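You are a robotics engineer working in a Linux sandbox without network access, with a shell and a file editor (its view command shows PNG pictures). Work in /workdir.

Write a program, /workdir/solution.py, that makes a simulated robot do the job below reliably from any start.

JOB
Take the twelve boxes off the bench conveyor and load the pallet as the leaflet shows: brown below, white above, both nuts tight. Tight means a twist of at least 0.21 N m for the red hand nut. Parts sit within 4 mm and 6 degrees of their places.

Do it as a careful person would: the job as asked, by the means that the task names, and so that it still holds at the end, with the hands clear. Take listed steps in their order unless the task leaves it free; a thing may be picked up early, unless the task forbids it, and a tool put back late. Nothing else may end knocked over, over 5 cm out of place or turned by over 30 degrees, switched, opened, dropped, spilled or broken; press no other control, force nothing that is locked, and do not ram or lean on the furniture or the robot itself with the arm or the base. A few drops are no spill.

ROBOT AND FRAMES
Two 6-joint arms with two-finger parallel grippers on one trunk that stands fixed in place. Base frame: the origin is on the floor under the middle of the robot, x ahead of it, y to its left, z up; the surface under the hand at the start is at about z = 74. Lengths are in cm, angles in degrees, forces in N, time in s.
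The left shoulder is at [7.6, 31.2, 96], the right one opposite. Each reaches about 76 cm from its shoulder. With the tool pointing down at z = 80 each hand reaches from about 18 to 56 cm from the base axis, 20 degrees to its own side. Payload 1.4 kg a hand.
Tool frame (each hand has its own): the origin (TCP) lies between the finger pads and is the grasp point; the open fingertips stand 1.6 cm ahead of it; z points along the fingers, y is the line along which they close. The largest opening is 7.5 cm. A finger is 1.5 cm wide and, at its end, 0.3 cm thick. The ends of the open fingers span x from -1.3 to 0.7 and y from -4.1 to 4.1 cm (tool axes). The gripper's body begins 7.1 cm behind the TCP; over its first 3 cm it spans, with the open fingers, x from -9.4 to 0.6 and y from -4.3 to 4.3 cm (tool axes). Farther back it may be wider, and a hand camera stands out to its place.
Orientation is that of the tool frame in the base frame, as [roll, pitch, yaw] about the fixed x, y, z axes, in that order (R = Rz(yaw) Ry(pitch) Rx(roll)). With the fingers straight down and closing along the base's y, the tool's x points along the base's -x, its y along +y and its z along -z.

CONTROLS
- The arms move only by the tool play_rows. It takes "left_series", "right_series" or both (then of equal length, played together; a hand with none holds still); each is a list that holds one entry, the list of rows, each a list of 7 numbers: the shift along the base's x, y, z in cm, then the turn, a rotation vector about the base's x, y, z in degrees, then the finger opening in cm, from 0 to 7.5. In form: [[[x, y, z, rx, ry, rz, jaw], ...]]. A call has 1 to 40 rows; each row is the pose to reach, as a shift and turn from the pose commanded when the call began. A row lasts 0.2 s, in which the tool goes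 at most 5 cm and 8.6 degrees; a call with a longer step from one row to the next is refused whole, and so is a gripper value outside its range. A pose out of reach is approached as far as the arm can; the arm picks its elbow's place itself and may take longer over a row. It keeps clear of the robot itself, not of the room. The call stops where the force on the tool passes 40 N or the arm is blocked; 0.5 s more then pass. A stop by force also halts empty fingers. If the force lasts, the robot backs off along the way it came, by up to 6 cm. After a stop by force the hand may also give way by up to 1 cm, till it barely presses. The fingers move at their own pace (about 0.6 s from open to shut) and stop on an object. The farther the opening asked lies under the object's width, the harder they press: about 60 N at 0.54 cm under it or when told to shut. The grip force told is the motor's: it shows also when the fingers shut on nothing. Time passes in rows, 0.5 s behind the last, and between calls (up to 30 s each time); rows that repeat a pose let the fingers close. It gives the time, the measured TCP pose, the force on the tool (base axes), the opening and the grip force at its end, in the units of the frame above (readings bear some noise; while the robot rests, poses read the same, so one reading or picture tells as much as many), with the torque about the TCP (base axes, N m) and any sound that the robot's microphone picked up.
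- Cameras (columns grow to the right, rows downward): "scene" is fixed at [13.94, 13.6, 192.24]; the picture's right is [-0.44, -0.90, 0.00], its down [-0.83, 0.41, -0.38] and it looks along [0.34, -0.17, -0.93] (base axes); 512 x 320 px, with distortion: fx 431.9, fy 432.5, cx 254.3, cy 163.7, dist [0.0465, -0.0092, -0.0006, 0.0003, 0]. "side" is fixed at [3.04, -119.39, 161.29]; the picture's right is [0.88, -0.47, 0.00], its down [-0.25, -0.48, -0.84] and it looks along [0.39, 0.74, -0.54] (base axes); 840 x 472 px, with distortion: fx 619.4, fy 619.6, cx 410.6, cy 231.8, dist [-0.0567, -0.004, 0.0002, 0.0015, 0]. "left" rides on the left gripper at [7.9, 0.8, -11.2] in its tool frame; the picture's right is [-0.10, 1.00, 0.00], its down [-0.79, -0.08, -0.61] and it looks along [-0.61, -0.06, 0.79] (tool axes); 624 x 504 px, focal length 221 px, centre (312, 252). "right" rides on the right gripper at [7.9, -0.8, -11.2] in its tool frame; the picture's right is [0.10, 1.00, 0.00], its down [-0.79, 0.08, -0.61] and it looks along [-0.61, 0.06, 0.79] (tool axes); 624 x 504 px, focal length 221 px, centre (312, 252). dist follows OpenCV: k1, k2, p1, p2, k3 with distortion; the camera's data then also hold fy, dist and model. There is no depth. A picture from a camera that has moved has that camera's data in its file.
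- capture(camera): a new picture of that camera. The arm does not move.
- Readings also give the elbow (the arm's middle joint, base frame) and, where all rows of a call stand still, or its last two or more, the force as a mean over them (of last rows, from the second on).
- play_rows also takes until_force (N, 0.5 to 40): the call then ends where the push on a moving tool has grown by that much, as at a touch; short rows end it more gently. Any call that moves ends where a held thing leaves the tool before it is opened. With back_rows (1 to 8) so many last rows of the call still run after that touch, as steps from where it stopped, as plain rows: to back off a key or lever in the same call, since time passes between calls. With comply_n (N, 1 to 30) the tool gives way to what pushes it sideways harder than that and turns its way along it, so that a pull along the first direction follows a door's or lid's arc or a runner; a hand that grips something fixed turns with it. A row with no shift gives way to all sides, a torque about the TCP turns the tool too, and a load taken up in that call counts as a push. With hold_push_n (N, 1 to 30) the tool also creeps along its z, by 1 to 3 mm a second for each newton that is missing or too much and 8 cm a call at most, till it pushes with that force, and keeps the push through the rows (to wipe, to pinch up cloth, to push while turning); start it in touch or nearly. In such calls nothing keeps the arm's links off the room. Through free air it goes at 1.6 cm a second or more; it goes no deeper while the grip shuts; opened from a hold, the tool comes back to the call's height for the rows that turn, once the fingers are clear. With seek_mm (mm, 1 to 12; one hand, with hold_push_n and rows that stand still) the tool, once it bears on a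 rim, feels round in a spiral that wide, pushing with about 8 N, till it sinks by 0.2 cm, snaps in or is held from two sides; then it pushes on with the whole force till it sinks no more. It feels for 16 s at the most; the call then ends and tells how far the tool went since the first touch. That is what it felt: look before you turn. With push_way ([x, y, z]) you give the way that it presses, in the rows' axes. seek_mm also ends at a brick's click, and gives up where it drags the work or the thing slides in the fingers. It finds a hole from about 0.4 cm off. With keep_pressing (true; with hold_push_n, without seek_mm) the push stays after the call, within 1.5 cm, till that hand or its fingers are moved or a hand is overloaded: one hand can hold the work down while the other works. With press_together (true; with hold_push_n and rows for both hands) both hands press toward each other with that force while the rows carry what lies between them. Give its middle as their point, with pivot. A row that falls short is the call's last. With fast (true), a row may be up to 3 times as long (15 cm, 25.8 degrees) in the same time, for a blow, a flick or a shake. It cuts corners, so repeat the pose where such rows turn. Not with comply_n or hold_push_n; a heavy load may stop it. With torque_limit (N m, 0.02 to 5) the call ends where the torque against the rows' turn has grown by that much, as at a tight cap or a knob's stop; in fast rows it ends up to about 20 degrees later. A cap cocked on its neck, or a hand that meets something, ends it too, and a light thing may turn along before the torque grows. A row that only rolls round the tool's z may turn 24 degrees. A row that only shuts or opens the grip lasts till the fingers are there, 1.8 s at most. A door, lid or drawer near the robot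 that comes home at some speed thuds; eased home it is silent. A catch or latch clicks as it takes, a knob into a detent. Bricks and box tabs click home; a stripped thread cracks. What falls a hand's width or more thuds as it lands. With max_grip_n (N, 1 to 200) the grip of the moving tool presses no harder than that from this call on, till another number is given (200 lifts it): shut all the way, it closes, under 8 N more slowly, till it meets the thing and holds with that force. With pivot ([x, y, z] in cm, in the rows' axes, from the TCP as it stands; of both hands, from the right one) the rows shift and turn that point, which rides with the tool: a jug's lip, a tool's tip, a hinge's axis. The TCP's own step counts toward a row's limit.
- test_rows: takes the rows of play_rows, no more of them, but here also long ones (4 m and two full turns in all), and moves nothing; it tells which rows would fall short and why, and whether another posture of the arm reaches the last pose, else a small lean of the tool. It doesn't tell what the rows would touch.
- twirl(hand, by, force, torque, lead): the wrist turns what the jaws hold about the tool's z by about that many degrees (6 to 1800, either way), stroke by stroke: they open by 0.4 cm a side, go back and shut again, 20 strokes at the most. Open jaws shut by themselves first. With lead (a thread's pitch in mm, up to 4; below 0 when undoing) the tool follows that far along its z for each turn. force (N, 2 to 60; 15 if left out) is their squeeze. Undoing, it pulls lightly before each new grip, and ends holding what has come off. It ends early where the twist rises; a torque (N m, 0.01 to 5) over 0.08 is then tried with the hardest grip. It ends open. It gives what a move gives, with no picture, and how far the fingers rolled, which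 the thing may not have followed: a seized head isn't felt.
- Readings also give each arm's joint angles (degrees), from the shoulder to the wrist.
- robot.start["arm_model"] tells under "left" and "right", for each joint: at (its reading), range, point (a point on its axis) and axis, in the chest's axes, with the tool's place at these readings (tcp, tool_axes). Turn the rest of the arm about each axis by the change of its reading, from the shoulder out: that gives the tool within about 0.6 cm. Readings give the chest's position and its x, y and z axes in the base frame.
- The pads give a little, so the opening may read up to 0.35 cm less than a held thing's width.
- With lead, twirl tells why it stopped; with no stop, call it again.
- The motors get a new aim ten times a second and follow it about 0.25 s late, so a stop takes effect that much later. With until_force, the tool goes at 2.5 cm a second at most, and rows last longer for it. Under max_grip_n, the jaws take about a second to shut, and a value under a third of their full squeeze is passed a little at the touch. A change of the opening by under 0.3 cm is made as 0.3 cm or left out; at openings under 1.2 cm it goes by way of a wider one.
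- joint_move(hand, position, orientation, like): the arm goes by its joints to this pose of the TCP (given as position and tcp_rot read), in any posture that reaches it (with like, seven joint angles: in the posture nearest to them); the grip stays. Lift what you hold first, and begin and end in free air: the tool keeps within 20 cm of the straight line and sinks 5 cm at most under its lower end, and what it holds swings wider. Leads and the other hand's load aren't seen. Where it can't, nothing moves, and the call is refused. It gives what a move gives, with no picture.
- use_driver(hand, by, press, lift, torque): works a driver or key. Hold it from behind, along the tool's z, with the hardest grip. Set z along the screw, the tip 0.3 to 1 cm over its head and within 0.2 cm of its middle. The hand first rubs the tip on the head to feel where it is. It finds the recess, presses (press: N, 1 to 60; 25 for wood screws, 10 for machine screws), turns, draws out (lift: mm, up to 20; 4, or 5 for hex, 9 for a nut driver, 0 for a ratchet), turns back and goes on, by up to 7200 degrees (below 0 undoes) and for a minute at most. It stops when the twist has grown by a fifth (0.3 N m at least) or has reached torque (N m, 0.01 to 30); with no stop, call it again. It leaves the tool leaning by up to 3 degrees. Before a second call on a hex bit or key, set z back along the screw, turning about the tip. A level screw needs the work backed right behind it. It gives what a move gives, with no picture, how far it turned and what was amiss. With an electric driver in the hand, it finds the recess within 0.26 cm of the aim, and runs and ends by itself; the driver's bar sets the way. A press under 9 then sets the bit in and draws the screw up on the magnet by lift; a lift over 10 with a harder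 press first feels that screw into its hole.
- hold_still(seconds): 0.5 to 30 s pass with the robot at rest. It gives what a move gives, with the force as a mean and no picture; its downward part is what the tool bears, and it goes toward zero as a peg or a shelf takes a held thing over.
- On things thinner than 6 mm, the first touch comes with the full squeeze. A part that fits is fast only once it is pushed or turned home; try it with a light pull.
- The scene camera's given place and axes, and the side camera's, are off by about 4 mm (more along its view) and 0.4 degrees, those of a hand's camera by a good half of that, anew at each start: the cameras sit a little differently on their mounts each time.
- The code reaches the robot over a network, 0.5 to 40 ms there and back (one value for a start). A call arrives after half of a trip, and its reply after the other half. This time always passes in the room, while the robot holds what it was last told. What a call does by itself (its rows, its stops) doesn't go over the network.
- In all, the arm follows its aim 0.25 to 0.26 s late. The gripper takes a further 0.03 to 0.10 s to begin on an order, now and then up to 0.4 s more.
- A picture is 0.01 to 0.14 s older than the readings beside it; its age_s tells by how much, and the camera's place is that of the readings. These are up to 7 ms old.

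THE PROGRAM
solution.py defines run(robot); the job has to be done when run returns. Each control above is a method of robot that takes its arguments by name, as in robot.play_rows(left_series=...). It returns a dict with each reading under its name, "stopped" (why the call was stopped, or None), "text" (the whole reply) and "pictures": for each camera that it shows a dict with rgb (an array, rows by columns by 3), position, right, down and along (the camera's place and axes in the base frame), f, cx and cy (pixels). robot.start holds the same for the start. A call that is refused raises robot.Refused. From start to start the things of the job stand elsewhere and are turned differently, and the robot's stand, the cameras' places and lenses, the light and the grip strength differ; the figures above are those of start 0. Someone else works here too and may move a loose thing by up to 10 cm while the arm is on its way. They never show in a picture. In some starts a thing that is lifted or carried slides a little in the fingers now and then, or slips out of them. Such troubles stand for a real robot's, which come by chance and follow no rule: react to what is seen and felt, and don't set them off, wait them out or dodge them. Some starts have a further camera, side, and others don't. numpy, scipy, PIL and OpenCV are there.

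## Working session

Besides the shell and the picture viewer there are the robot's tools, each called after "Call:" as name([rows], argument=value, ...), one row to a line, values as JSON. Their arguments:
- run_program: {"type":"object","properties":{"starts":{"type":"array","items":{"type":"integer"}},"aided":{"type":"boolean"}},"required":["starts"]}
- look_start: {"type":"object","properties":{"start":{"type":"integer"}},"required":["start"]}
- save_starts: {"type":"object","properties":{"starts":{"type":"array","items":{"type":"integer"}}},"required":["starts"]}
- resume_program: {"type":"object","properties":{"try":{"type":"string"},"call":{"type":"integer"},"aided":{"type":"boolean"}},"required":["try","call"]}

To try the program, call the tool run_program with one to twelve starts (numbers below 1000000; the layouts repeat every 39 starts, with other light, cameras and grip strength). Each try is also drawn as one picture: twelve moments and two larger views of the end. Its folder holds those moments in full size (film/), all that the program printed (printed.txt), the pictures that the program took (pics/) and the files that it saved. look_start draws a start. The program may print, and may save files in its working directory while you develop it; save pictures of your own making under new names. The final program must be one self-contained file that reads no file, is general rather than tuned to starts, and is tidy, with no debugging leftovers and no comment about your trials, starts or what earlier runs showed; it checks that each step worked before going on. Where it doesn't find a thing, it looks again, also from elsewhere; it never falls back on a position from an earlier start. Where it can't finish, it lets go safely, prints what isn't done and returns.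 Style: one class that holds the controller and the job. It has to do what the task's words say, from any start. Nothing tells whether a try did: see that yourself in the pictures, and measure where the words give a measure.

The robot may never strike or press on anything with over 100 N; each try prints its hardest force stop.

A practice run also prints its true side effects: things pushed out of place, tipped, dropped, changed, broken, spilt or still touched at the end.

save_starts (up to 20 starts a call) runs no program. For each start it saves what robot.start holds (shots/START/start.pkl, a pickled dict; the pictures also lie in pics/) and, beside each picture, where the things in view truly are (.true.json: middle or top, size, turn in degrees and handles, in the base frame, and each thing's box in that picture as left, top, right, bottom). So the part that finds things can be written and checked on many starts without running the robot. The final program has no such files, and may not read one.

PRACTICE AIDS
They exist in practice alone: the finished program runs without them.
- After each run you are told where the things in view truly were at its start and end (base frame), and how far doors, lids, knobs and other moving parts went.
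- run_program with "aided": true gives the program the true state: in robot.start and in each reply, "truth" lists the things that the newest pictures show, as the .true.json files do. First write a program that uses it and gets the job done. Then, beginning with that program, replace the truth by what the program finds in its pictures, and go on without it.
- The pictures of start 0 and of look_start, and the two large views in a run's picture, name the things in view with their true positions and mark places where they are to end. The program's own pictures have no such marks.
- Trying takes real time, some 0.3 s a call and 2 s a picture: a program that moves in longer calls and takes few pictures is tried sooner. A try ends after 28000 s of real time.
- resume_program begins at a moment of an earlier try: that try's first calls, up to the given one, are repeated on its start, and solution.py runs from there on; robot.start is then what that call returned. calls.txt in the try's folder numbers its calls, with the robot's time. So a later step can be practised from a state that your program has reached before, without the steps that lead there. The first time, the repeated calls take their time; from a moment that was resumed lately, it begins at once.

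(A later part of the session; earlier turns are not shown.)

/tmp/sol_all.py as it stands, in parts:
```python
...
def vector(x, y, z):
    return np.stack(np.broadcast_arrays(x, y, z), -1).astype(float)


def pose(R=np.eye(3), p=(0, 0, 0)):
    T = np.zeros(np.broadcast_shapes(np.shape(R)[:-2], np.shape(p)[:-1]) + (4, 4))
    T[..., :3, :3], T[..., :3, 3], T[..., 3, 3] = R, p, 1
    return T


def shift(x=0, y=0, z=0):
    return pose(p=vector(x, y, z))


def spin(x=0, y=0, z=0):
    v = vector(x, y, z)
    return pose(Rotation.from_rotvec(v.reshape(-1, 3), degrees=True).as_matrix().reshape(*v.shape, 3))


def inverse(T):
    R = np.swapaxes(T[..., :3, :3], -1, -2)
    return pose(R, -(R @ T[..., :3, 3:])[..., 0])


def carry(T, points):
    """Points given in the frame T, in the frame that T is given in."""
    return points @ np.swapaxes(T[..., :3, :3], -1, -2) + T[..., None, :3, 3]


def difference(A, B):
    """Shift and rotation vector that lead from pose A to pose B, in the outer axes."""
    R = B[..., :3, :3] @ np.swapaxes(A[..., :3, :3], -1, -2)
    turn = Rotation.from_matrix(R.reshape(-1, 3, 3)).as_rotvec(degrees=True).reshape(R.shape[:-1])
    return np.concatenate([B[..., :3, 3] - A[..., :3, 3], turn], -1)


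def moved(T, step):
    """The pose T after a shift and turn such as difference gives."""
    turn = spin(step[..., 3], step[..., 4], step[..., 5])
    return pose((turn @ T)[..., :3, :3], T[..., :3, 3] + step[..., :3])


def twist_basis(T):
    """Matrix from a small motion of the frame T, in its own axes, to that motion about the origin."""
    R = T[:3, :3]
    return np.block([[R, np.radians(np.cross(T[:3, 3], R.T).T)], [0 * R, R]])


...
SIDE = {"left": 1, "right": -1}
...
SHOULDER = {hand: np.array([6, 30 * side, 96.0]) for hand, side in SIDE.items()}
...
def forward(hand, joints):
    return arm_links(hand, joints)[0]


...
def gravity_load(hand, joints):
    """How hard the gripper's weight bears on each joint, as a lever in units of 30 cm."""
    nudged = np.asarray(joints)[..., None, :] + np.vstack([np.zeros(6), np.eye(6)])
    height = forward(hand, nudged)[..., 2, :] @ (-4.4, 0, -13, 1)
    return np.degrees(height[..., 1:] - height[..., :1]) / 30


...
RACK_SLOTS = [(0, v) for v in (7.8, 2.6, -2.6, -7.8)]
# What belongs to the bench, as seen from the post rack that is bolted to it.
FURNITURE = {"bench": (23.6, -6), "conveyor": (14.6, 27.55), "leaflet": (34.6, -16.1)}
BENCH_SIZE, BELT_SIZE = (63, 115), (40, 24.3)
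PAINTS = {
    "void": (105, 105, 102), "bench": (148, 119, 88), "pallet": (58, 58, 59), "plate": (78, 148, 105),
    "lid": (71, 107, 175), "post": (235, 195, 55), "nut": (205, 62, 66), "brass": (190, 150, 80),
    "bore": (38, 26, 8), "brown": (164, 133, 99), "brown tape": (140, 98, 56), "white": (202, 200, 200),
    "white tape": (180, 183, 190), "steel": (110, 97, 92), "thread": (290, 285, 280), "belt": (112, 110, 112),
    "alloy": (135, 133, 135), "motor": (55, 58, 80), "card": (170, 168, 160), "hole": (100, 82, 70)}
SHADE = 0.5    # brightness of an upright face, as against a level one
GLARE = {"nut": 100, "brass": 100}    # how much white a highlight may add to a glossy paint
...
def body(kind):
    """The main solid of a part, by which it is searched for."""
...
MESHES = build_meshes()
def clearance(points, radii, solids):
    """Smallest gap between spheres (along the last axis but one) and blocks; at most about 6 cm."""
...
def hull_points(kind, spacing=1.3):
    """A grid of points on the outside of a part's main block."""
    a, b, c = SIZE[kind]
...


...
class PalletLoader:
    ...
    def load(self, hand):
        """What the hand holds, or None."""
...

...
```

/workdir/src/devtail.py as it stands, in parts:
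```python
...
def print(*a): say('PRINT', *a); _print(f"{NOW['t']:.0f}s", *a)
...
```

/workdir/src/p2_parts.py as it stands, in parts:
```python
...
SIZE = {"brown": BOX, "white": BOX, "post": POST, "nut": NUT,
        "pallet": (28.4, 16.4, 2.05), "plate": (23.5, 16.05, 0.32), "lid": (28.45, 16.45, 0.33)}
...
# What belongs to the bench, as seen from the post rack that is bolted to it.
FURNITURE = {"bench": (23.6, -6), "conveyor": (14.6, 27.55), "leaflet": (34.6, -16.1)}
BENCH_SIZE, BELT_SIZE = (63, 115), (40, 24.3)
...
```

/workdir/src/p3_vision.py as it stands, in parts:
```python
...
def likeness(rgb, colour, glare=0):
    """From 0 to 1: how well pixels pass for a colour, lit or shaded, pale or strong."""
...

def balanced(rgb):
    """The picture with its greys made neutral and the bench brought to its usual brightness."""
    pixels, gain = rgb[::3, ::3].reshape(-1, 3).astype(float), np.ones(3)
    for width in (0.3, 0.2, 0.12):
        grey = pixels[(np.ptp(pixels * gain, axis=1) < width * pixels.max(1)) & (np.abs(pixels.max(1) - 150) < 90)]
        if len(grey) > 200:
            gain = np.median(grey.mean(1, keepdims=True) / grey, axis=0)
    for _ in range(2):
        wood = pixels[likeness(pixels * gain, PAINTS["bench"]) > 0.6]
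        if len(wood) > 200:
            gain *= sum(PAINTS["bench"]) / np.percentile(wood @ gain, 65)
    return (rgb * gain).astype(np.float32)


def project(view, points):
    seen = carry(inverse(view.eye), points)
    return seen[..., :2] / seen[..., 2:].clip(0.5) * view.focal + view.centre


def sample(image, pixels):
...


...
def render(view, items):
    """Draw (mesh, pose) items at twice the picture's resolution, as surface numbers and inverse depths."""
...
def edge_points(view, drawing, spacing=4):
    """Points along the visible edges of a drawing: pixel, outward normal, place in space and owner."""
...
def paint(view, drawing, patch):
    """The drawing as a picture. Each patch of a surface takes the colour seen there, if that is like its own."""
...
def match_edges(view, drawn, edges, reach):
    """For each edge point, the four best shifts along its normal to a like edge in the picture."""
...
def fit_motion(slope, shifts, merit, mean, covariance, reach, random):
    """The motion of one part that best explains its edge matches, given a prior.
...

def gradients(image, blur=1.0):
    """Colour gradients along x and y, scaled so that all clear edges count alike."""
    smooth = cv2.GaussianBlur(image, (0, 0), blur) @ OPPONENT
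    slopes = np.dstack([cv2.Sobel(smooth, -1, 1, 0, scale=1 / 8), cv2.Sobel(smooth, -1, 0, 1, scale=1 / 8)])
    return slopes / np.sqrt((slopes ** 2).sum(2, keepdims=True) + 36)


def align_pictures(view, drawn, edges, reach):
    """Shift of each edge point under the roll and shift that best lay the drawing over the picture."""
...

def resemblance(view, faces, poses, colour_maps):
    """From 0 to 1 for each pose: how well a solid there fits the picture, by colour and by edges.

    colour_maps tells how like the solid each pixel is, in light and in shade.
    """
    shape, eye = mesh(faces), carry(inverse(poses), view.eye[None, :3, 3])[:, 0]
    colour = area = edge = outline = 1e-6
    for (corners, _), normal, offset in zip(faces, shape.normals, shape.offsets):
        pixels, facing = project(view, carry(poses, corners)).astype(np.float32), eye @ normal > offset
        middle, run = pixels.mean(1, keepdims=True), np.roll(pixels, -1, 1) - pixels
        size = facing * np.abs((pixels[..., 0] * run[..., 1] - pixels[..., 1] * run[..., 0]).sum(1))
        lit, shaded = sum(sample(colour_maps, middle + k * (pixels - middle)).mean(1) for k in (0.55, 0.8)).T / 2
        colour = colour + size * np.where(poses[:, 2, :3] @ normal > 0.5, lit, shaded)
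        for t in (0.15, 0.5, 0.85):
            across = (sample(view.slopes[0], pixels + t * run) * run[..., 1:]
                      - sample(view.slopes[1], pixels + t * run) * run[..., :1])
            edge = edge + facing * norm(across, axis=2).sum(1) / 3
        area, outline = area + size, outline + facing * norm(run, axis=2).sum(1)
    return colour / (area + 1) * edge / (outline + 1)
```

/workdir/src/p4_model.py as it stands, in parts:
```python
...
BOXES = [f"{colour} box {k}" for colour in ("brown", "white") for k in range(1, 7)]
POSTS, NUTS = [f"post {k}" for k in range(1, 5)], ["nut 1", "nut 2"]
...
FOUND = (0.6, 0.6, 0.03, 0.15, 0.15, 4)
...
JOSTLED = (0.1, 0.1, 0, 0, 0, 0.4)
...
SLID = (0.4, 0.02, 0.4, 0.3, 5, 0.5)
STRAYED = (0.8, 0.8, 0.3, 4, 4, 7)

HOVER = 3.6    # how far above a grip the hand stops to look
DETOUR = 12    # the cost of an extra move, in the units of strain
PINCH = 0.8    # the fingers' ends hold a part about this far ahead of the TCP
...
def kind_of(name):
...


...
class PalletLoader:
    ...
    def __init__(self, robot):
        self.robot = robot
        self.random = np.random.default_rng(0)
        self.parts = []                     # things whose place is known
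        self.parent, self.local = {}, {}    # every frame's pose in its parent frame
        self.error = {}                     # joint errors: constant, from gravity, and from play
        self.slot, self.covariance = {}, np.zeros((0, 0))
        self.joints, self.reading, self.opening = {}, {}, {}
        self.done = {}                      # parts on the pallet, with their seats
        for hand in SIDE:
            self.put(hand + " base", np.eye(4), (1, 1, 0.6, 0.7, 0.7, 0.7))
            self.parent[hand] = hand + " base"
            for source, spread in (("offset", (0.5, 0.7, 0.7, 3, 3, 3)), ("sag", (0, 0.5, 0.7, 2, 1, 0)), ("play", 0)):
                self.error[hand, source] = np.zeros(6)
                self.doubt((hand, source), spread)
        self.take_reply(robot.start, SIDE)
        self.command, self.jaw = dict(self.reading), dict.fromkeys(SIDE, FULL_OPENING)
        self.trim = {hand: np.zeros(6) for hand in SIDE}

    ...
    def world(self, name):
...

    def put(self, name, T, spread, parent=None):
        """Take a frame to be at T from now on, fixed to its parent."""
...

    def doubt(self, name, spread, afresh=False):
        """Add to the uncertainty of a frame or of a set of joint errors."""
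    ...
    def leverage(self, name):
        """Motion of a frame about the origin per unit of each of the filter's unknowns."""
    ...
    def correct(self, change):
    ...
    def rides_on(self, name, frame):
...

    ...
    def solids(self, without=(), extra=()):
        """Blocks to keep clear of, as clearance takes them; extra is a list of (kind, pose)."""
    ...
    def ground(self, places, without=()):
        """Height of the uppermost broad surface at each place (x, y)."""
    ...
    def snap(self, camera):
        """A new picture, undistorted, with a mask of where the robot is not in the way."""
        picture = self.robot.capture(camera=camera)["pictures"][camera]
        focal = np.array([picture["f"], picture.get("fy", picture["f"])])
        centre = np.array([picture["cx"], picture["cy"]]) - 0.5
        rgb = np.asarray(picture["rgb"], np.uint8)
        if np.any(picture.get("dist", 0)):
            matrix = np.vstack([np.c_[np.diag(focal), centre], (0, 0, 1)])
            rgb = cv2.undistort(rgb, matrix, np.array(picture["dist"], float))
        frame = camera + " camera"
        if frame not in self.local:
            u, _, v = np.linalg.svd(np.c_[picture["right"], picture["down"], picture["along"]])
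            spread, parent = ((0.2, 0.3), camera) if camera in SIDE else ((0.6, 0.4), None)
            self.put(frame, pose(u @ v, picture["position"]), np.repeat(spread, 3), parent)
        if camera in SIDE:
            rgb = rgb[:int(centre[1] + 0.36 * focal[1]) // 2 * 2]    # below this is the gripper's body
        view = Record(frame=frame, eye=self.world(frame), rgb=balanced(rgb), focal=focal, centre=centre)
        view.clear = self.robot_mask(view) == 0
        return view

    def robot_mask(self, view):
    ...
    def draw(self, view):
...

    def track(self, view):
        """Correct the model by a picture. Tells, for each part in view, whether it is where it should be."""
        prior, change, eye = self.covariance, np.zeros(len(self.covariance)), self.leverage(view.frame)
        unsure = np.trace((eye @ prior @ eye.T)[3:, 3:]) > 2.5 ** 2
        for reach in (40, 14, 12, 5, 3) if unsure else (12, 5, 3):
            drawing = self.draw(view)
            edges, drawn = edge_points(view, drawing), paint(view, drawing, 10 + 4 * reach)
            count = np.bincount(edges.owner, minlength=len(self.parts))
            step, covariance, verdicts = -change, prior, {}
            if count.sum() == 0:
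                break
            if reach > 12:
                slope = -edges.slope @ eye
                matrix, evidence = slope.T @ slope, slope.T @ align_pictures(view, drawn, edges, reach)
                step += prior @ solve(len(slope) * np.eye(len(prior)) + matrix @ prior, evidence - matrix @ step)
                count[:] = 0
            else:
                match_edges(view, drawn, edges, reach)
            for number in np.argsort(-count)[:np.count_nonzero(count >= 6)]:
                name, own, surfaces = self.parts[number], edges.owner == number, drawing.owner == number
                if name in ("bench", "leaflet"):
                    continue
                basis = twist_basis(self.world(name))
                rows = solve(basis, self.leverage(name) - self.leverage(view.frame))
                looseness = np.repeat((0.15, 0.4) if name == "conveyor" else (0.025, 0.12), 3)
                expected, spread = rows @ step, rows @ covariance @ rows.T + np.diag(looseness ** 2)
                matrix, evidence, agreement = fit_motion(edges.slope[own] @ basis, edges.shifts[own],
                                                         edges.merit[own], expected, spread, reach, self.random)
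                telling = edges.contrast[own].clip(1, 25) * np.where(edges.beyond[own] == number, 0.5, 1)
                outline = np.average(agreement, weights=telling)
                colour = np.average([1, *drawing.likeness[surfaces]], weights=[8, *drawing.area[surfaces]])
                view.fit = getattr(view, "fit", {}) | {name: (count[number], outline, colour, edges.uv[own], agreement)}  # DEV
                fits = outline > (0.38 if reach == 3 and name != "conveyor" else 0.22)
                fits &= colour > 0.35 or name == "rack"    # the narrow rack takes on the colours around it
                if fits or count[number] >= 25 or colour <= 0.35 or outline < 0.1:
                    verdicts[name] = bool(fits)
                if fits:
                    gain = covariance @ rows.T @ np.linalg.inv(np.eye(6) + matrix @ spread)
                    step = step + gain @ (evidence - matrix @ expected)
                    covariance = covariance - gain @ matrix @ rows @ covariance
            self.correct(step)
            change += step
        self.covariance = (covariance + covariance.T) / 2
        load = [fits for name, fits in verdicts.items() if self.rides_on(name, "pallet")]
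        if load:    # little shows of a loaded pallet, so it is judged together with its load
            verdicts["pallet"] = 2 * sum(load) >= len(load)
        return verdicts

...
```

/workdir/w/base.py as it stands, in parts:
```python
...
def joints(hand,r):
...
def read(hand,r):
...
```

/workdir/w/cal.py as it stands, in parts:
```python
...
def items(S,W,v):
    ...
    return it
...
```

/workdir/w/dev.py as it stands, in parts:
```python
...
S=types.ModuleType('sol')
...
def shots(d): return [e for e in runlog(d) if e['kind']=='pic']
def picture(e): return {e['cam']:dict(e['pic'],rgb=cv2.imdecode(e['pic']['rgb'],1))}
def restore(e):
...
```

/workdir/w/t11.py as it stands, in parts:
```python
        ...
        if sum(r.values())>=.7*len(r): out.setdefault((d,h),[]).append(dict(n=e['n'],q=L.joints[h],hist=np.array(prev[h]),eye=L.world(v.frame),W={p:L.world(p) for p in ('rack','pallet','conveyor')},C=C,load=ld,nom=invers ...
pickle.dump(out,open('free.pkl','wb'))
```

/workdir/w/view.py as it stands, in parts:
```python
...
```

```bash
cd /workdir/w; cat > t13.py <<'E'
from dev import *
from scipy.optimize import least_squares
D=pickle.load(open('free.pkl','rb'))
for (d,h),E in D.items():
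    if len(E)<6: continue
    tr=[t for e in shots(d)[:3] for t in e['truth']];po=max([t['centre'] for t in tr if 'post' in t['name']],key=lambda c:c[1]);pal=[t for t in tr if 'pallet' in t['name']][0]
    W=shift(po[0],po[1]-7.8,74);M=W@inverse(E[-1]['W']['rack'])
    print(d,h,'rack err',difference(W,E[-1]['W']['rack']),'pallet rel',(M@E[-1]['W']['pallet'])[:3,3]-pal['centre']+(0,0,7.8),'conv',difference(W,M@E[-1]['W']['conveyor']))
    q=np.array([e['q'] for e in E]);eye=np.array([W@inverse(e['W']['rack'])@e['eye'] for e in E])
    u,_,v=np.linalg.svd(E[0]['nom'][:3,:3]);nom=pose(u@v,E[0]['nom'][:3,3]);g=gravity_load(h,q);Sh=pose(p=SHOULDER[h])
    def tool(x,q): return moved(Sh,x[:6])@inverse(Sh)@forward(h,q+x[6:12]+x[12:18]*gravity_load(h,q))
    def res(x):
        tip=shift(z=14);return difference(tool(x,q)@nom@moved(np.eye(4),x[18:24])@tip,eye@tip)
    sd=np.r_[3,3,3,.7,.7,.7,.5,.7,.7,4,3,3,.01,.5,.7,3,1,.01,.2,.2,.2,.3,.3,.3]
    f=least_squares(lambda x:np.r_[(res(x)/np.repeat((.08,.25),3)).ravel(),x/sd],np.zeros(24),loss='soft_l1');r=res(f.x)
    er=difference(forward(h,q),tool(f.x,q))[:,:3]
    print('   rms',np.sqrt((r**2).mean(0)),f.x[:6],f.x[6:12],f.x[13:17],f.x[18:],'tcp err',er.mean(0),er.std(0))
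E
python t13.py | sed 's/   */ /g; s/\([[ -]\)0\./\1./g'
```

```text
014_start5 left rack err [-.54 -.45 .03 -.06 -.17 -.17] pallet rel [ .02 -.07 -.01] conv [14.74 27.66 -.06 .09 -.12 -.06]
 rms [.07 .08 .01 .06 .21 .08] [-2.37 .96 1.52 .34 -.18 -.03] [-.01 1.24 -.37 -6.19 -1.63 -.05] [-.33 .23 -1.93 -. ] [-.26 .04 -.05 .06 .14 .25] tcp err [-.27 -.48 .62] [.45 .59 .11]
014_start5 right rack err [-.52 -.46 .02 -.04 -.16 -.25] pallet rel [-.02 -.04 -.02] conv [14.74 27.65 -.06 .09 -.11 -.04]
 rms [.05 .08 .04 .13 .12 .11] [ .92 .01 -.48 .44 -.79 .21] [ .1 .35 -.09 2.57 -2.5 4. ] [-.42 .23 -2.99 -.12] [-.06 .16 .13 .12 .05 .11] tcp err [ .02 -.76 -.69] [.28 .32 .29]
014_start9 left rack err [-.61 -.81 .02 -.04 .06 .17] pallet rel [ .06 -.03 .05] conv [14.68 27.56 .02 -.03 . -.02]
 rms [.09 .08 .16 .27 .32 .11] [-1.47 .5 .16 -.13 -.83 .22] [ .11 .73 .13 -3.79 -.56 -3.41] [-.12 .06 -1.51 -.09] [ .01 -.06 -.17 .01 -.07 -.09] tcp err [-.42 -.26 .1 ] [.23 .31 .19]
014_start9 right rack err [-.59 -.81 .02 -.04 .04 .2 ] pallet rel [.04 .03 .05] conv [14.69 27.56 .02 -.03 -. -.04]
 rms [.04 .07 .04 .16 .12 .13] [ .49 -.08 -.14 . -.55 -.57] [-.25 -.1 .42 .23 1.86 .5 ] [-.27 -.62 -1.84 -2.17] [-.04 .35 -.14 -.04 .13 .13] tcp err [ .12 -.33 -.38] [.11 .37 .18]
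014_start22 left rack err [-.34 .53 -.01 -.06 .07 -.17] pallet rel [ .05 -.1 .04] conv [14.6 27.7 -.03 .08 -.09 .08]
 rms [.07 .06 .05 .2 .16 .14] [-1.5 -.1 .22 .13 -.79 -.26] [-.13 .59 .04 -3.55 1.62 1.36] [-.33 .37 -1.01 .18] [-.06 .02 .26 .02 -.19 -.07] tcp err [-.01 -.26 .03] [.17 .54 .17]
014_start22 right rack err [-.34 .53 -.01 -.06 .09 -.17] pallet rel [ .05 -.11 .05] conv [14.6 27.7 -.03 .08 -.1 .08]
 rms [.1 .08 .06 .18 .15 .12] [-1.16 -.03 -.27 .16 -.95 -.63] [-.27 .26 -.46 -1.39 1.01 1.68] [-.38 .04 -4.71 -.59] [ .06 .12 -.23 -.04 .02 . ] tcp err [-.24 -.1 .05] [.2 .23 .12]
014_start36 left rack err [-.35 -.67 .02 -.02 -.02 -.03] pallet rel [ .06 -.05 .03] conv [14.75 27.59 -. .03 -. -.06]
 rms [.08 .1 .06 .13 .16 .14] [-.78 .11 .58 .09 -.94 -.21] [-.11 .47 .61 -3.33 1.49 -1.11] [-.21 -.09 -1.64 .21] [-.05 -.15 -.26 .15 .06 .06] tcp err [-.02 -.17 .33] [.15 .22 .07]
014_start36 right rack err [-.34 -.67 .02 .01 -.01 -.05] pallet rel [ .06 -.02 .03] conv [14.74 27.59 -. .02 -. -.04]
 rms [.06 .07 .06 .19 .15 .12] [-1.28 .28 -.2 .19 -1.04 .12] [ .06 .79 .03 -3.06 -1.49 -1.38] [-.25 .06 -.82 -.19] [ .15 -.05 .29 .39 .19 .03] tcp err [-.05 .27 -.35] [.14 .51 .1 ]
```

```bash
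cd /workdir/src && python - <<'E'
s=open('p3_vision.py').read()
a=s.index("def balanced");b=s.index("def project")
s=s[:a]+'''def neutralized(rgb):
    """The picture without its colour cast."""
    pixels, gain = rgb[::3, ::3].reshape(-1, 3).astype(float), np.ones(3)
    for width in (0.3, 0.2, 0.12):
        grey = pixels[(np.ptp(pixels * gain, axis=1) < width * pixels.max(1)) & (np.abs(pixels.max(1) - 150) < 90)]
        if len(grey) > 200:
            gain = np.median(grey.mean(1, keepdims=True) / grey, axis=0)
    return (rgb * gain).astype(np.float32)


'''+s[b:]
open('p3_vision.py','w').write(s)
s=open('p4_model.py').read()
s=s.replace('''rgb=balanced(rgb), focal=focal, centre=centre)
        view.clear = self.robot_mask(view) == 0
''','''rgb=neutralized(rgb), focal=focal, centre=centre)
        view.clear = self.robot_mask(view) == 0
        drawing = self.draw(view)
        ids = drawing.ids[::2, ::2] * view.clear
        if ids.any():    # the exposure varies: make the picture as bright as the model
            view.rgb *= np.median(drawing.colours.sum(1)[ids[ids > 0]] / (view.rgb[ids > 0].sum(1) + 1))
''')
s=s.replace('''np.eye(4), (1, 1, 0.6, 0.7, 0.7, 0.7))''','''np.eye(4), (2.5, 2.5, 1.2, 0.5, 0.9, 0.5))''')
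s=s.replace('''            for source, spread in (("offset", (0.5, 0.7, 0.7, 3, 3, 3)), ("sag", (0, 0.5, 0.7, 2, 1, 0)), ("play", 0)):
                self.error[hand, source] = np.zeros(6)
                self.doubt((hand, source), spread)
''','''            for source, spread in JOINT_ERRORS.items():
                self.error[hand, source] = np.zeros(6)
                self.doubt((hand, source), spread)
            # Whatever the errors, in mid-workspace the fingertips lie close to where they are read.
            self.joints[hand] = np.array([-15 * SIDE[hand], 35, 85, 60, 0, 0])
            self.local[hand] = forward(hand, self.joints[hand])
            rows = solve(twist_basis(self.world(hand)), self.leverage(hand))[:3]
            linked = rows @ self.covariance
            self.covariance -= linked.T @ solve(linked @ rows.T + 0.6 ** 2 * np.eye(3), linked)
''')
s=s.replace('''
HOVER = 3.6''','''JOINT_ERRORS = {"offset": (0.5, 0.7, 0.7, 3.5, 3, 3), "sag": (0, 0.5, 0.7, 2.5, 1.2, 0), "play": 0}

HOVER = 3.6''')
s=s.replace('''edges.uv[own], agreement)}  # DEV''','''edges.uv[own], agreement)}  # DEV
                view.more = getattr(view, "more", {}) | {name: (agreement, edges.contrast[own], edges.beyond[own] != number, edges.normal[own])}  # DEV''')
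open('p4_model.py','w').write(s)
s=open('p2_parts.py').read()
s=s.replace('"conveyor": (14.6, 27.55)','"conveyor": (14.68, 27.6)')
open('p2_parts.py','w').write(s)
E
cd ../w; cat > t14.py <<'E'
# verdict statistics: true vs displaced
from dev import *
S.say=lambda *a:0
rng=np.random.default_rng(int(sys.argv[1]));out=[]
for d in sys.argv[2:]:
    for e in shots(d)[3:-1]:
        h=e['cam'];L=restore(e);v=L.snap(h);r=L.track(v);tcp=L.world(h)[:3,3]
        for n in v.fit: out.append((1,d,e['n'],n,norm(L.world(n)[:3,3]-tcp),0,v.fit[n][2],v.more[n]))
        near=sorted([n for n in v.fit if kind_of(n) in SIZE and v.fit[n][0]>40 and n!='pallet'],key=lambda n:norm(L.world(n)[:3,3]-tcp))[:2]
        for n in near:
            M=restore(e);a=rng.uniform(0,7);m=np.exp(rng.uniform(0,2));M.local[n]=inverse(M.world(M.parent[n]))@shift(m*np.cos(a),m*np.sin(a))@M.world(n)
            v2=M.snap(h);M.doubt(n,STRAYED if rng.random()<.5 else JOSTLED);M.track(v2)
            if n in v2.fit: out.append((0,d,e['n'],n,m,norm(difference(M.world(n),L.world(n))[:3]),v2.fit[n][2],v2.more[n]))
pickle.dump(out,open(f'verd{sys.argv[1]}.pkl','wb'))
E
export OMP_NUM_THREADS=1 OPENBLAS_NUM_THREADS=1; time (python t14.py 0 014_start36 014_start5 & python t14.py 1 014_start9 014_start22; wait)
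cat > t15.py <<'E'
from dev import *
O=sum((pickle.load(open(f'verd{k}.pkl','rb')) for k in (0,1)),[])
def weakest(a,c,s,n):
    from scipy.linalg import eigh
    return eigh((n.T*a)@n+np.eye(2)*.5,n.T@n+np.eye(2))[0][0]
F=dict(plain=lambda a,c,s,n:a.mean(),w=lambda a,c,s,n:np.average(a,weights=c.clip(1,25)),w8=lambda a,c,s,n:np.average(a,weights=c.clip(8,20)),sil=lambda a,c,s,n:np.average(a,weights=.3+s),weak=weakest)
for k,f in F.items():
    for kinds in (('brown',),('white',),('plate','lid','post','nut')):
        t=[f(*o[7]) for o in O if o[0] and o[4]<12 and kind_of(o[3]) in kinds and len(o[7][0])>40];b=[f(*o[7]) for o in O if not o[0] and o[5]>.5 and kind_of(o[3]) in kinds]
        print(k,kinds[0],len(t),np.percentile(t,[0,1,5,50]),len(b),np.percentile(b,[50,80,90,95,100]))
print('colour',np.percentile([o[6] for o in O if o[0] and o[4]<12 and kind_of(o[3]) in SIZE and len(o[7][0])>40],[0,1,5,50]))
print('recovered',[round(o[4],1) for o in O if not o[0] and o[5]<=.5])
print(sorted([(round(F['plain'](*o[7]),2),round(F['weak'](*o[7]),2),o[1][9:],o[2],o[3],round(o[5],1)) for o in O if not o[0] and o[5]>.5])[-8:])
print(sorted([(round(F['plain'](*o[7]),2),round(F['weak'](*o[7]),2),o[1][9:],o[2],o[3],len(o[7][0])) for o in O if o[0] and o[4]<12 and kind_of(o[3]) in SIZE and len(o[7][0])>40])[:8])
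E
python t15.py | sed 's/np.float64//g'
```

```text
plain brown 147 [0.44 0.46 0.55 0.67] 142 [0.18 0.31 0.36 0.4  0.66]
plain white 91 [0.14 0.32 0.42 0.61] 85 [0.22 0.33 0.37 0.44 0.79]
plain plate 25 [0.5  0.5  0.51 0.66] 49 [0.07 0.17 0.23 0.34 0.78]
w brown 147 [0.42 0.5  0.58 0.69] 142 [0.22 0.37 0.45 0.48 0.72]
w white 91 [0.15 0.38 0.48 0.66] 85 [0.27 0.4  0.46 0.51 0.79]
w plate 25 [0.51 0.51 0.52 0.67] 49 [0.07 0.17 0.26 0.36 0.78]
w8 brown 147 [0.44 0.5  0.57 0.68] 142 [0.2  0.34 0.42 0.45 0.7 ]
w8 white 91 [0.15 0.37 0.46 0.65] 85 [0.26 0.38 0.44 0.48 0.79]
w8 plate 25 [0.5  0.51 0.52 0.67] 49 [0.07 0.17 0.25 0.35 0.78]
sil brown 147 [0.34 0.45 0.53 0.67] 142 [0.16 0.32 0.36 0.43 0.6 ]
sil white 91 [0.1  0.34 0.39 0.61] 85 [0.21 0.33 0.38 0.42 0.8 ]
sil plate 25 [0.54 0.54 0.55 0.68] 49 [0.07 0.19 0.3  0.34 0.78]
weak brown 147 [0.4  0.43 0.5  0.63] 142 [0.11 0.19 0.25 0.29 0.46]
weak white 91 [0.07 0.09 0.26 0.56] 85 [0.15 0.22 0.28 0.33 0.5 ]
weak plate 25 [0.44 0.44 0.45 0.61] 49 [0.05 0.09 0.16 0.2  0.67]
colour [0.66 0.73 0.85 0.97]
recovered [(1.2), (1.0), (1.3), (1.7), (1.4)]
[(np.float32(0.5), (0.07), '22', 126, 'brown box 6', (1.8)), (np.float32(0.51), (0.15), '22', 133, 'white box 6', (2.1)), (np.float32(0.52), (0.23), '5', 32, 'white box 2', (1.5)), (np.float32(0.55), (0.46), '22', 104, 'brown box 5', (2.0)), (np.float32(0.57), (0.28), '22', 41, 'post 4', (3.9)), (np.float32(0.66), (0.06), '5', 39, 'brown box 3', (1.1)), (np.float32(0.78), (0.67), '36', 39, 'post 4', (5.8)), (np.float32(0.79), (0.5), '36', 169, 'white box 5', (5.8))]
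[(np.float32(0.14), (0.07), '36', 21, 'white box 4', 204), (np.float32(0.34), (0.09), '5', 68, 'white box 5', 212), (np.float32(0.34), (0.15), '5', 64, 'white box 5', 200), (np.float32(0.38), (0.11), '5', 64, 'white box 4', 154), (np.float32(0.38), (0.14), '5', 68, 'white box 4', 181), (np.float32(0.44), (0.4), '36', 205, 'brown box 2', 48), (np.float32(0.45), (0.39), '36', 169, 'white box 4', 105), (np.float32(0.46), (0.41), '9', 131, 'brown box 6', 125)]
real	1m13.422s
user	2m19.314s
sys	0m1.967s
```

```bash
cd /workdir/src && python - <<'E'
s=open('p4_model.py').read()
a=s.index("    def track(self, view):")
s=s[:a]+'''    def track(self, view):
        """Correct the model by a picture. Tells, for each part in view, whether it is where it should be."""
        prior, change, eye = self.covariance, np.zeros(len(self.covariance)), self.leverage(view.frame)
        unsure = np.trace((eye @ prior @ eye.T)[3:, 3:]) > 2.5 ** 2
        for reach in (40, 14, 12, 5, 3) if unsure else (12, 5, 3):
            drawing = self.draw(view)
            edges, drawn = edge_points(view, drawing), paint(view, drawing, 10 + 4 * reach)
            count = np.bincount(edges.owner, minlength=len(self.parts))
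            step, covariance, verdicts, view.support = -change, prior, {}, {}
            view.fit = {}  # DEV
            if count.sum() == 0:
                break
            if reach > 12:
                slope = -edges.slope @ eye
                matrix, evidence = slope.T @ slope, slope.T @ align_pictures(view, drawn, edges, reach)
                step += prior @ solve(len(slope) * np.eye(len(prior)) + matrix @ prior, evidence - matrix @ step)
                count[:] = 0
            else:
                match_edges(view, drawn, edges, reach)
            for number in np.argsort(-count)[:np.count_nonzero(count >= 6)]:
                name, own, surfaces = self.parts[number], edges.owner == number, drawing.owner == number
                if name in ("bench", "leaflet"):
                    continue
                basis = twist_basis(self.world(name))
                rows = solve(basis, self.leverage(name) - self.leverage(view.frame))
                looseness = np.repeat((0.15, 0.4) if name == "conveyor" else (0.025, 0.12), 3)
                expected, spread = rows @ step, rows @ covariance @ rows.T + np.diag(looseness ** 2)
                matrix, evidence, agreement = fit_motion(edges.slope[own] @ basis, edges.shifts[own],
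                                                         edges.merit[own], expected, spread, reach, self.random)
                outline = weakest_agreement(agreement, edges.normal[own]) if reach == 3 else 1.7 * agreement.mean()
                colour = np.average([1, *drawing.likeness[surfaces]], weights=[8, *drawing.area[surfaces]])
                view.fit[name] = (count[number], outline, colour, edges.uv[own], agreement)  # DEV
                view.support[name] = (agreement - 0.35).sum()
                fits = outline > 0.35 and (colour > 0.35 or name == "rack")    # the narrow rack's colour is blurred
                if fits or count[number] >= 25 or colour <= 0.35 or agreement.mean() < 0.1:
                    verdicts[name] = bool(fits)
                if fits:
                    gain = covariance @ rows.T @ np.linalg.inv(np.eye(6) + matrix @ spread)
                    step = step + gain @ (evidence - matrix @ expected)
                    covariance = covariance - gain @ matrix @ rows @ covariance
            self.correct(step)
            change += step
        self.covariance = (covariance + covariance.T) / 2
        if "pallet" in view.support or "plate" in verdicts and self.rides_on("plate", "pallet"):
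            # Little shows of a loaded pallet, so it is judged together with its load.
            verdicts["pallet"] = bool(sum(s for name, s in view.support.items() if self.rides_on(name, "pallet")) > 0)
        return verdicts

    def scattered(self, name, region, attitudes=np.eye(4)[None], count=30000):
        """Random poses in which a part would rest in a region, given as (pose, length, width)."""
        frame, length, width = region
        x, y, yaw = self.random.uniform(-0.5, 0.5, (3, count)) * np.c_[[length, width, 180]]
        places, k = carry(frame, vector(x, y, 0)), self.random.integers(len(attitudes), size=count)
        corners = hull_points(kind_of(name), 100) if name != "rack" else np.zeros((1, 3))
        attitudes = attitudes @ pose(p=-corners.mean(0))
        places[:, 2] = self.ground(places[:, :2], [name]) - carry(attitudes, corners)[k, :, 2].min(1)
        return pose(p=places) @ spin(z=yaw) @ attitudes[k]

    def candidates(self, view, name, poses, spread, axes):
        """The few poses that fit a part best to a picture, found by varying the given ones along some axes."""
        faces = body(kind_of(name))
        middle, colour = np.vstack([faces[0][0], faces[1][0]]).mean(0), np.array(PAINTS[faces[0][1]])
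        others = [other for other in self.parts if not self.rides_on(other, name)]
        view.eye = self.world(view.frame)
        drawing = render(view, [(MESHES[kind_of(other)], self.world(other)) for other in others])
        twins = [number for number, other in enumerate(others) if kind_of(other) == kind_of(name)]
        fresh = view.clear & ~np.isin(drawing.owner, twins)[drawing.ids[::2, ::2]]
        colour_maps = np.dstack([likeness(view.rgb, k * colour, GLARE.get(faces[0][1], 0)) for k in (1, SHADE)])
        colour_maps = np.pad(np.where(fresh[..., None], colour_maps, 0.25)[1:-1, 1:-1], ((1, 1), (1, 1), (0, 0)))
        slopes = gradients(view.rgb, 0.8) * view.clear[..., None]
        maps = [np.ascontiguousarray(layers, np.float32) for layers in (colour_maps, *np.dsplit(slopes, 2))]
        middles = carry(poses, middle[None])
        lively = cv2.GaussianBlur(norm(slopes, axis=2), (0, 0), 8) ** 0.3
        promise = sample(maps[0].max(2) * lively, project(view, middles))[:, 0]
        promise *= self.random.uniform(0.7, 1, len(poses)) * (clearance(middles, 0, self.solids([name, "bench"])) > 0)
        poses = poses[np.argsort(-promise)[:5000]]
        for stride in (2, 1.4, 1, 0.5, 0.25, 0):
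            scores = resemblance(view, faces[:2] if name in NUTS else faces, poses, *maps)
            order, centred = np.argsort(-scores), poses @ pose(p=middle)
            # Keep the best of each neighbourhood, so that one spot does not crowd out the others.
            marks = np.c_[centred[:, :3, 3], np.abs(poses[:, :3, :3]) @ SIZE.get(kind_of(name), (0, 0, 0)) / 2]
            best = order[np.sort(np.unique(marks[order] // 1.5, axis=0, return_index=True)[1])[:20]]
            steps = stride * spread * self.random.normal(size=(50, len(best), 6)) @ np.kron(np.eye(2), axes.T)
            poses = np.vstack([poses[best], *(moved(centred[best], steps) @ pose(p=-middle))])
        view.scores = scores[best[:3]]  # DEV
        apart = norm(marks[best, None] - marks[best], axis=2) > 1
        return [poses[n] for n, k in enumerate(best) if scores[k] > 0.2 and apart[n, :n].all()][:4]

    def remembered(self):
        return [part.copy() for part in (self.parts, self.parent, self.local, self.error, self.slot, self.covariance)]

    def recall(self, memory):
        self.parts, self.parent, self.local, self.error, self.slot, self.covariance = [part.copy() for part in memory]

    def spot(self, view, name, poses, spread=FOUND, parent=None):
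        """Search a picture for a part around the given poses, and enter it in the model if it is there."""
        before = self.remembered()
        for T in self.candidates(view, name, poses, np.array(spread), self.world(parent)[:3, :3]):
            self.put(name, T, spread, parent)
            if name in BOXES:
                self.doubt(name, (0, 0, 0.08, 1, 1, 0))    # it may sit on a rail
            if name == "rack":
                for fixture, place in FURNITURE.items():
                    self.put(fixture, T @ shift(*place), (0.2, 0.2, 0.02, 0.05, 0.05, 0.2), name)
                for post, slot in zip(POSTS, RACK_SLOTS):
                    self.put(post, T @ shift(*slot, 0.45), (0.04, 0.04, 0.04, 0.5, 0.5, 2), name)
            verdicts = self.track(view)    # from afar a nut or a post shows too few edges to judge by
            if all(verdicts.get(part, part in NUTS + POSTS) for part in [name] + POSTS * (name == "rack")):
                return True
            self.recall(before)
        return False

'''
open('p4_model.py','w').write(s)
s=open('p3_vision.py').read()
s=s.replace('''def gradients(''','''def weakest_agreement(agreement, normals):
    """Mean agreement of a part's edges across the direction in which they agree least."""
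    agreeing, all_edges = normals.T * agreement @ normals + 0.5 * np.eye(2), normals.T @ normals + np.eye(2)
    return np.linalg.eigvals(solve(all_edges, agreeing)).real.min()


def gradients(''')
s=s.replace("def resemblance(view, faces, poses, colour_maps):","def resemblance(view, faces, poses, colour_maps, slopes_x, slopes_y):")
s=s.replace("view.slopes[0]","slopes_x").replace("view.slopes[1]","slopes_y")
open('p3_vision.py','w').write(s)
E
cd ../w; cat > t16.py <<'E'
# search statistics in hand views: displaced resting parts and slid held parts
from dev import *
S.say=lambda *a:0
rng=np.random.default_rng(0);res={}
for d in sys.argv[1:]:
    for e in shots(d)[5:-1]:
        h=e['cam'];L=restore(e);v=L.snap(h);r=L.track(v);tcp=L.world(h)[:3,3]
        n=L.load(h) or min([n for n in v.fit if kind_of(n) in SIZE and n!='pallet'],key=lambda n:norm(L.world(n)[:2,3]-tcp[:2]))
        if not r.get(n): continue
        T=L.world(n);t=time.time()
        if L.load(h):
            L.local[n]=moved(np.eye(4),rng.normal(size=6)*(.3,0,.5,0,5,0))@L.local[n]
            P=L.world(h)@moved(np.eye(4),rng.normal(size=(3000,6))*SLID*2)@L.local[n];ok=L.spot(v,n,P,SLID,h)
        else:
            c=shift(*rng.uniform(-7,7,2))@T;L.local[n]=inverse(L.world(L.parent[n]))@c;ok=L.spot(v,n,L.scattered(n,(c,22,22)))
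        err=norm(difference(T,L.world(n))[:3]);k=('held' if L.load(h) else 'rest',kind_of(n));o='miss' if not ok else 'ok' if err<.2 else 'WRONG'
        res.setdefault(k,[]).append(o)
        if o!='ok': print(d,e['n'],k,o,round(err,2),v.scores,round(time.time()-t,1))
for k in res: print(k,{o:res[k].count(o) for o in set(res[k])})
E
export OMP_NUM_THREADS=1 OPENBLAS_NUM_THREADS=1; time (python t16.py 014_start36 014_start5 > /tmp/o1 2>&1 & python t16.py 014_start9 014_start22; wait); cat /tmp/o1
```

```text
014_start9 21 ('held', 'brown') miss 0.75 [0.37 0.36 0.36] 1.1
014_start9 76 ('held', 'brown') WRONG 0.2 [0.41 0.41 0.41] 1.0
014_start9 98 ('held', 'brown') WRONG 3.47 [0.47 0.43 0.43] 0.4
014_start9 100 ('held', 'brown') WRONG 2.15 [0.39 0.39 0.39] 0.4
014_start9 109 ('rest', 'brown') miss 4.26 [0.56 0.51 0.5 ] 1.1
014_start9 113 ('held', 'brown') WRONG 3.13 [0.46 0.45 0.45] 0.4
014_start9 121 ('rest', 'brown') miss 4.47 [0.65 0.59 0.59] 1.1
014_start9 131 ('held', 'brown') WRONG 1.01 [0.57 0.48 0.48] 0.9
014_start22 97 ('held', 'brown') WRONG 3.83 [0.4  0.38 0.38] 0.4
014_start22 126 ('held', 'white') WRONG 2.61 [0.46 0.45 0.44] 0.4
('rest', 'brown') {'ok': 26, 'miss': 2}
('held', 'brown') {'ok': 24, 'WRONG': 6, 'miss': 1}
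('rest', 'plate') {'ok': 1}
('held', 'plate') {'ok': 1}
('rest', 'white') {'ok': 2}
('held', 'white') {'ok': 1, 'WRONG': 1}
014_start36 39 ('rest', 'brown') miss 6.45 [0.47 0.45 0.43] 1.1
014_start36 47 ('held', 'brown') WRONG 0.7 [0.38 0.37 0.37] 0.9
014_start36 105 ('held', 'brown') WRONG 2.02 [0.43 0.43 0.42] 0.4
014_start36 113 ('rest', 'brown') miss 8.44 [0.63 0.6  0.59] 1.2
014_start36 121 ('held', 'brown') WRONG 2.11 [0.54 0.54 0.52] 0.4
014_start36 123 ('held', 'brown') WRONG 0.42 [0.52 0.52 0.52] 0.5
014_start36 146 ('rest', 'plate') WRONG 13.65 [0.74 0.7  0.7 ] 0.5
014_start36 153 ('held', 'white') WRONG 2.59 [0.57 0.56 0.51] 1.1
014_start36 169 ('held', 'white') miss 0.69 [0.46 0.45 0.44] 1.4
014_start36 179 ('rest', 'brown') miss 1.93 [0.53 0.53 0.5 ] 1.2
014_start36 187 ('held', 'white') miss 0.54 [0.57 0.5  0.46] 0.9
014_start36 203 ('held', 'white') miss 0.03 [0.58 0.57 0.56] 1.0
014_start36 205 ('held', 'white') WRONG 0.31 [0.48 0.46 0.45] 0.5
014_start36 212 ('rest', 'brown') miss 1.12 [0.3  0.3  0.29] 1.2
014_start36 216 ('rest', 'white') miss 7.45 [0.52 0.5  0.5 ] 0.9
014_start5 70 ('held', 'brown') WRONG 1.69 [0.44 0.43 0.42] 0.5
('rest', 'nut') {'ok': 1}
('rest', 'post') {'ok': 1}
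('rest', 'brown') {'miss': 4, 'ok': 20}
('held', 'brown') {'WRONG': 5, 'ok': 18}
('rest', 'plate') {'WRONG': 1, 'ok': 1}
('held', 'plate') {'ok': 2}
('rest', 'white') {'miss': 1, 'ok': 6}
('held', 'white') {'miss': 3, 'WRONG': 2, 'ok': 3}
real	1m3.614s
user	1m58.232s
sys	0m2.265s
```

```bash
cd /workdir/w; sed -e 's/^rng=np/ims=[];rng=np/' -e "s/if o!='ok': print/if o!='ok': ims.append(overlay(v,1.5)[:,250:700]);print/" -e 's/shots(d)\[5:-1\]/[e for e in shots(d) if 97<e["n"]<170]/' t16.py > t17.py; echo "sheet(ims,4)" >> t17.py; python t17.py 014_start9 014_start36
```

```text
014_start9 98 ('held', 'brown') WRONG 2.93 [0.47 0.42 0.41] 0.4
014_start9 100 ('held', 'brown') WRONG 2.27 [0.45 0.45 0.44] 0.7
014_start9 109 ('rest', 'brown') miss 5.83 [0.56 0.55 0.5 ] 1.2
014_start9 113 ('held', 'brown') WRONG 3.76 [0.42 0.42 0.42] 0.7
014_start9 115 ('held', 'brown') WRONG 3.54 [0.27 0.26 0.26] 0.7
014_start9 121 ('rest', 'brown') miss 2.09 [0.65 0.63 0.59] 1.2
014_start9 131 ('held', 'brown') WRONG 0.75 [0.5  0.5  0.48] 1.0
014_start36 107 ('held', 'brown') miss 0.96 [0.31 0.3  0.29] 1.1
014_start36 113 ('rest', 'brown') miss 4.52 [0.66 0.62 0.59] 1.1
014_start36 121 ('held', 'brown') WRONG 2.05 [0.54 0.54 0.52] 0.4
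014_start36 123 ('held', 'brown') WRONG 0.52 [0.52 0.52 0.51] 0.5
014_start36 146 ('rest', 'plate') WRONG 0.22 [0.83 0.82 0.8 ] 1.0
014_start36 148 ('rest', 'white') miss 3.08 [0.75 0.75 0.71] 1.1
014_start36 153 ('held', 'white') WRONG 1.83 [0.57 0.53 0.53] 1.1
014_start36 161 ('rest', 'white') WRONG 0.21 [0.79 0.71 0.69] 0.5
014_start36 169 ('held', 'white') miss 0.42 [0.47 0.47 0.46] 1.4
('held', 'brown') {'ok': 2, 'miss': 1, 'WRONG': 7}
('rest', 'brown') {'miss': 3, 'ok': 6}
('rest', 'plate') {'WRONG': 1, 'ok': 2}
('held', 'plate') {'ok': 3}
('rest', 'white') {'ok': 1, 'miss': 1, 'WRONG': 1}
('held', 'white') {'ok': 1, 'miss': 1, 'WRONG': 1}
```

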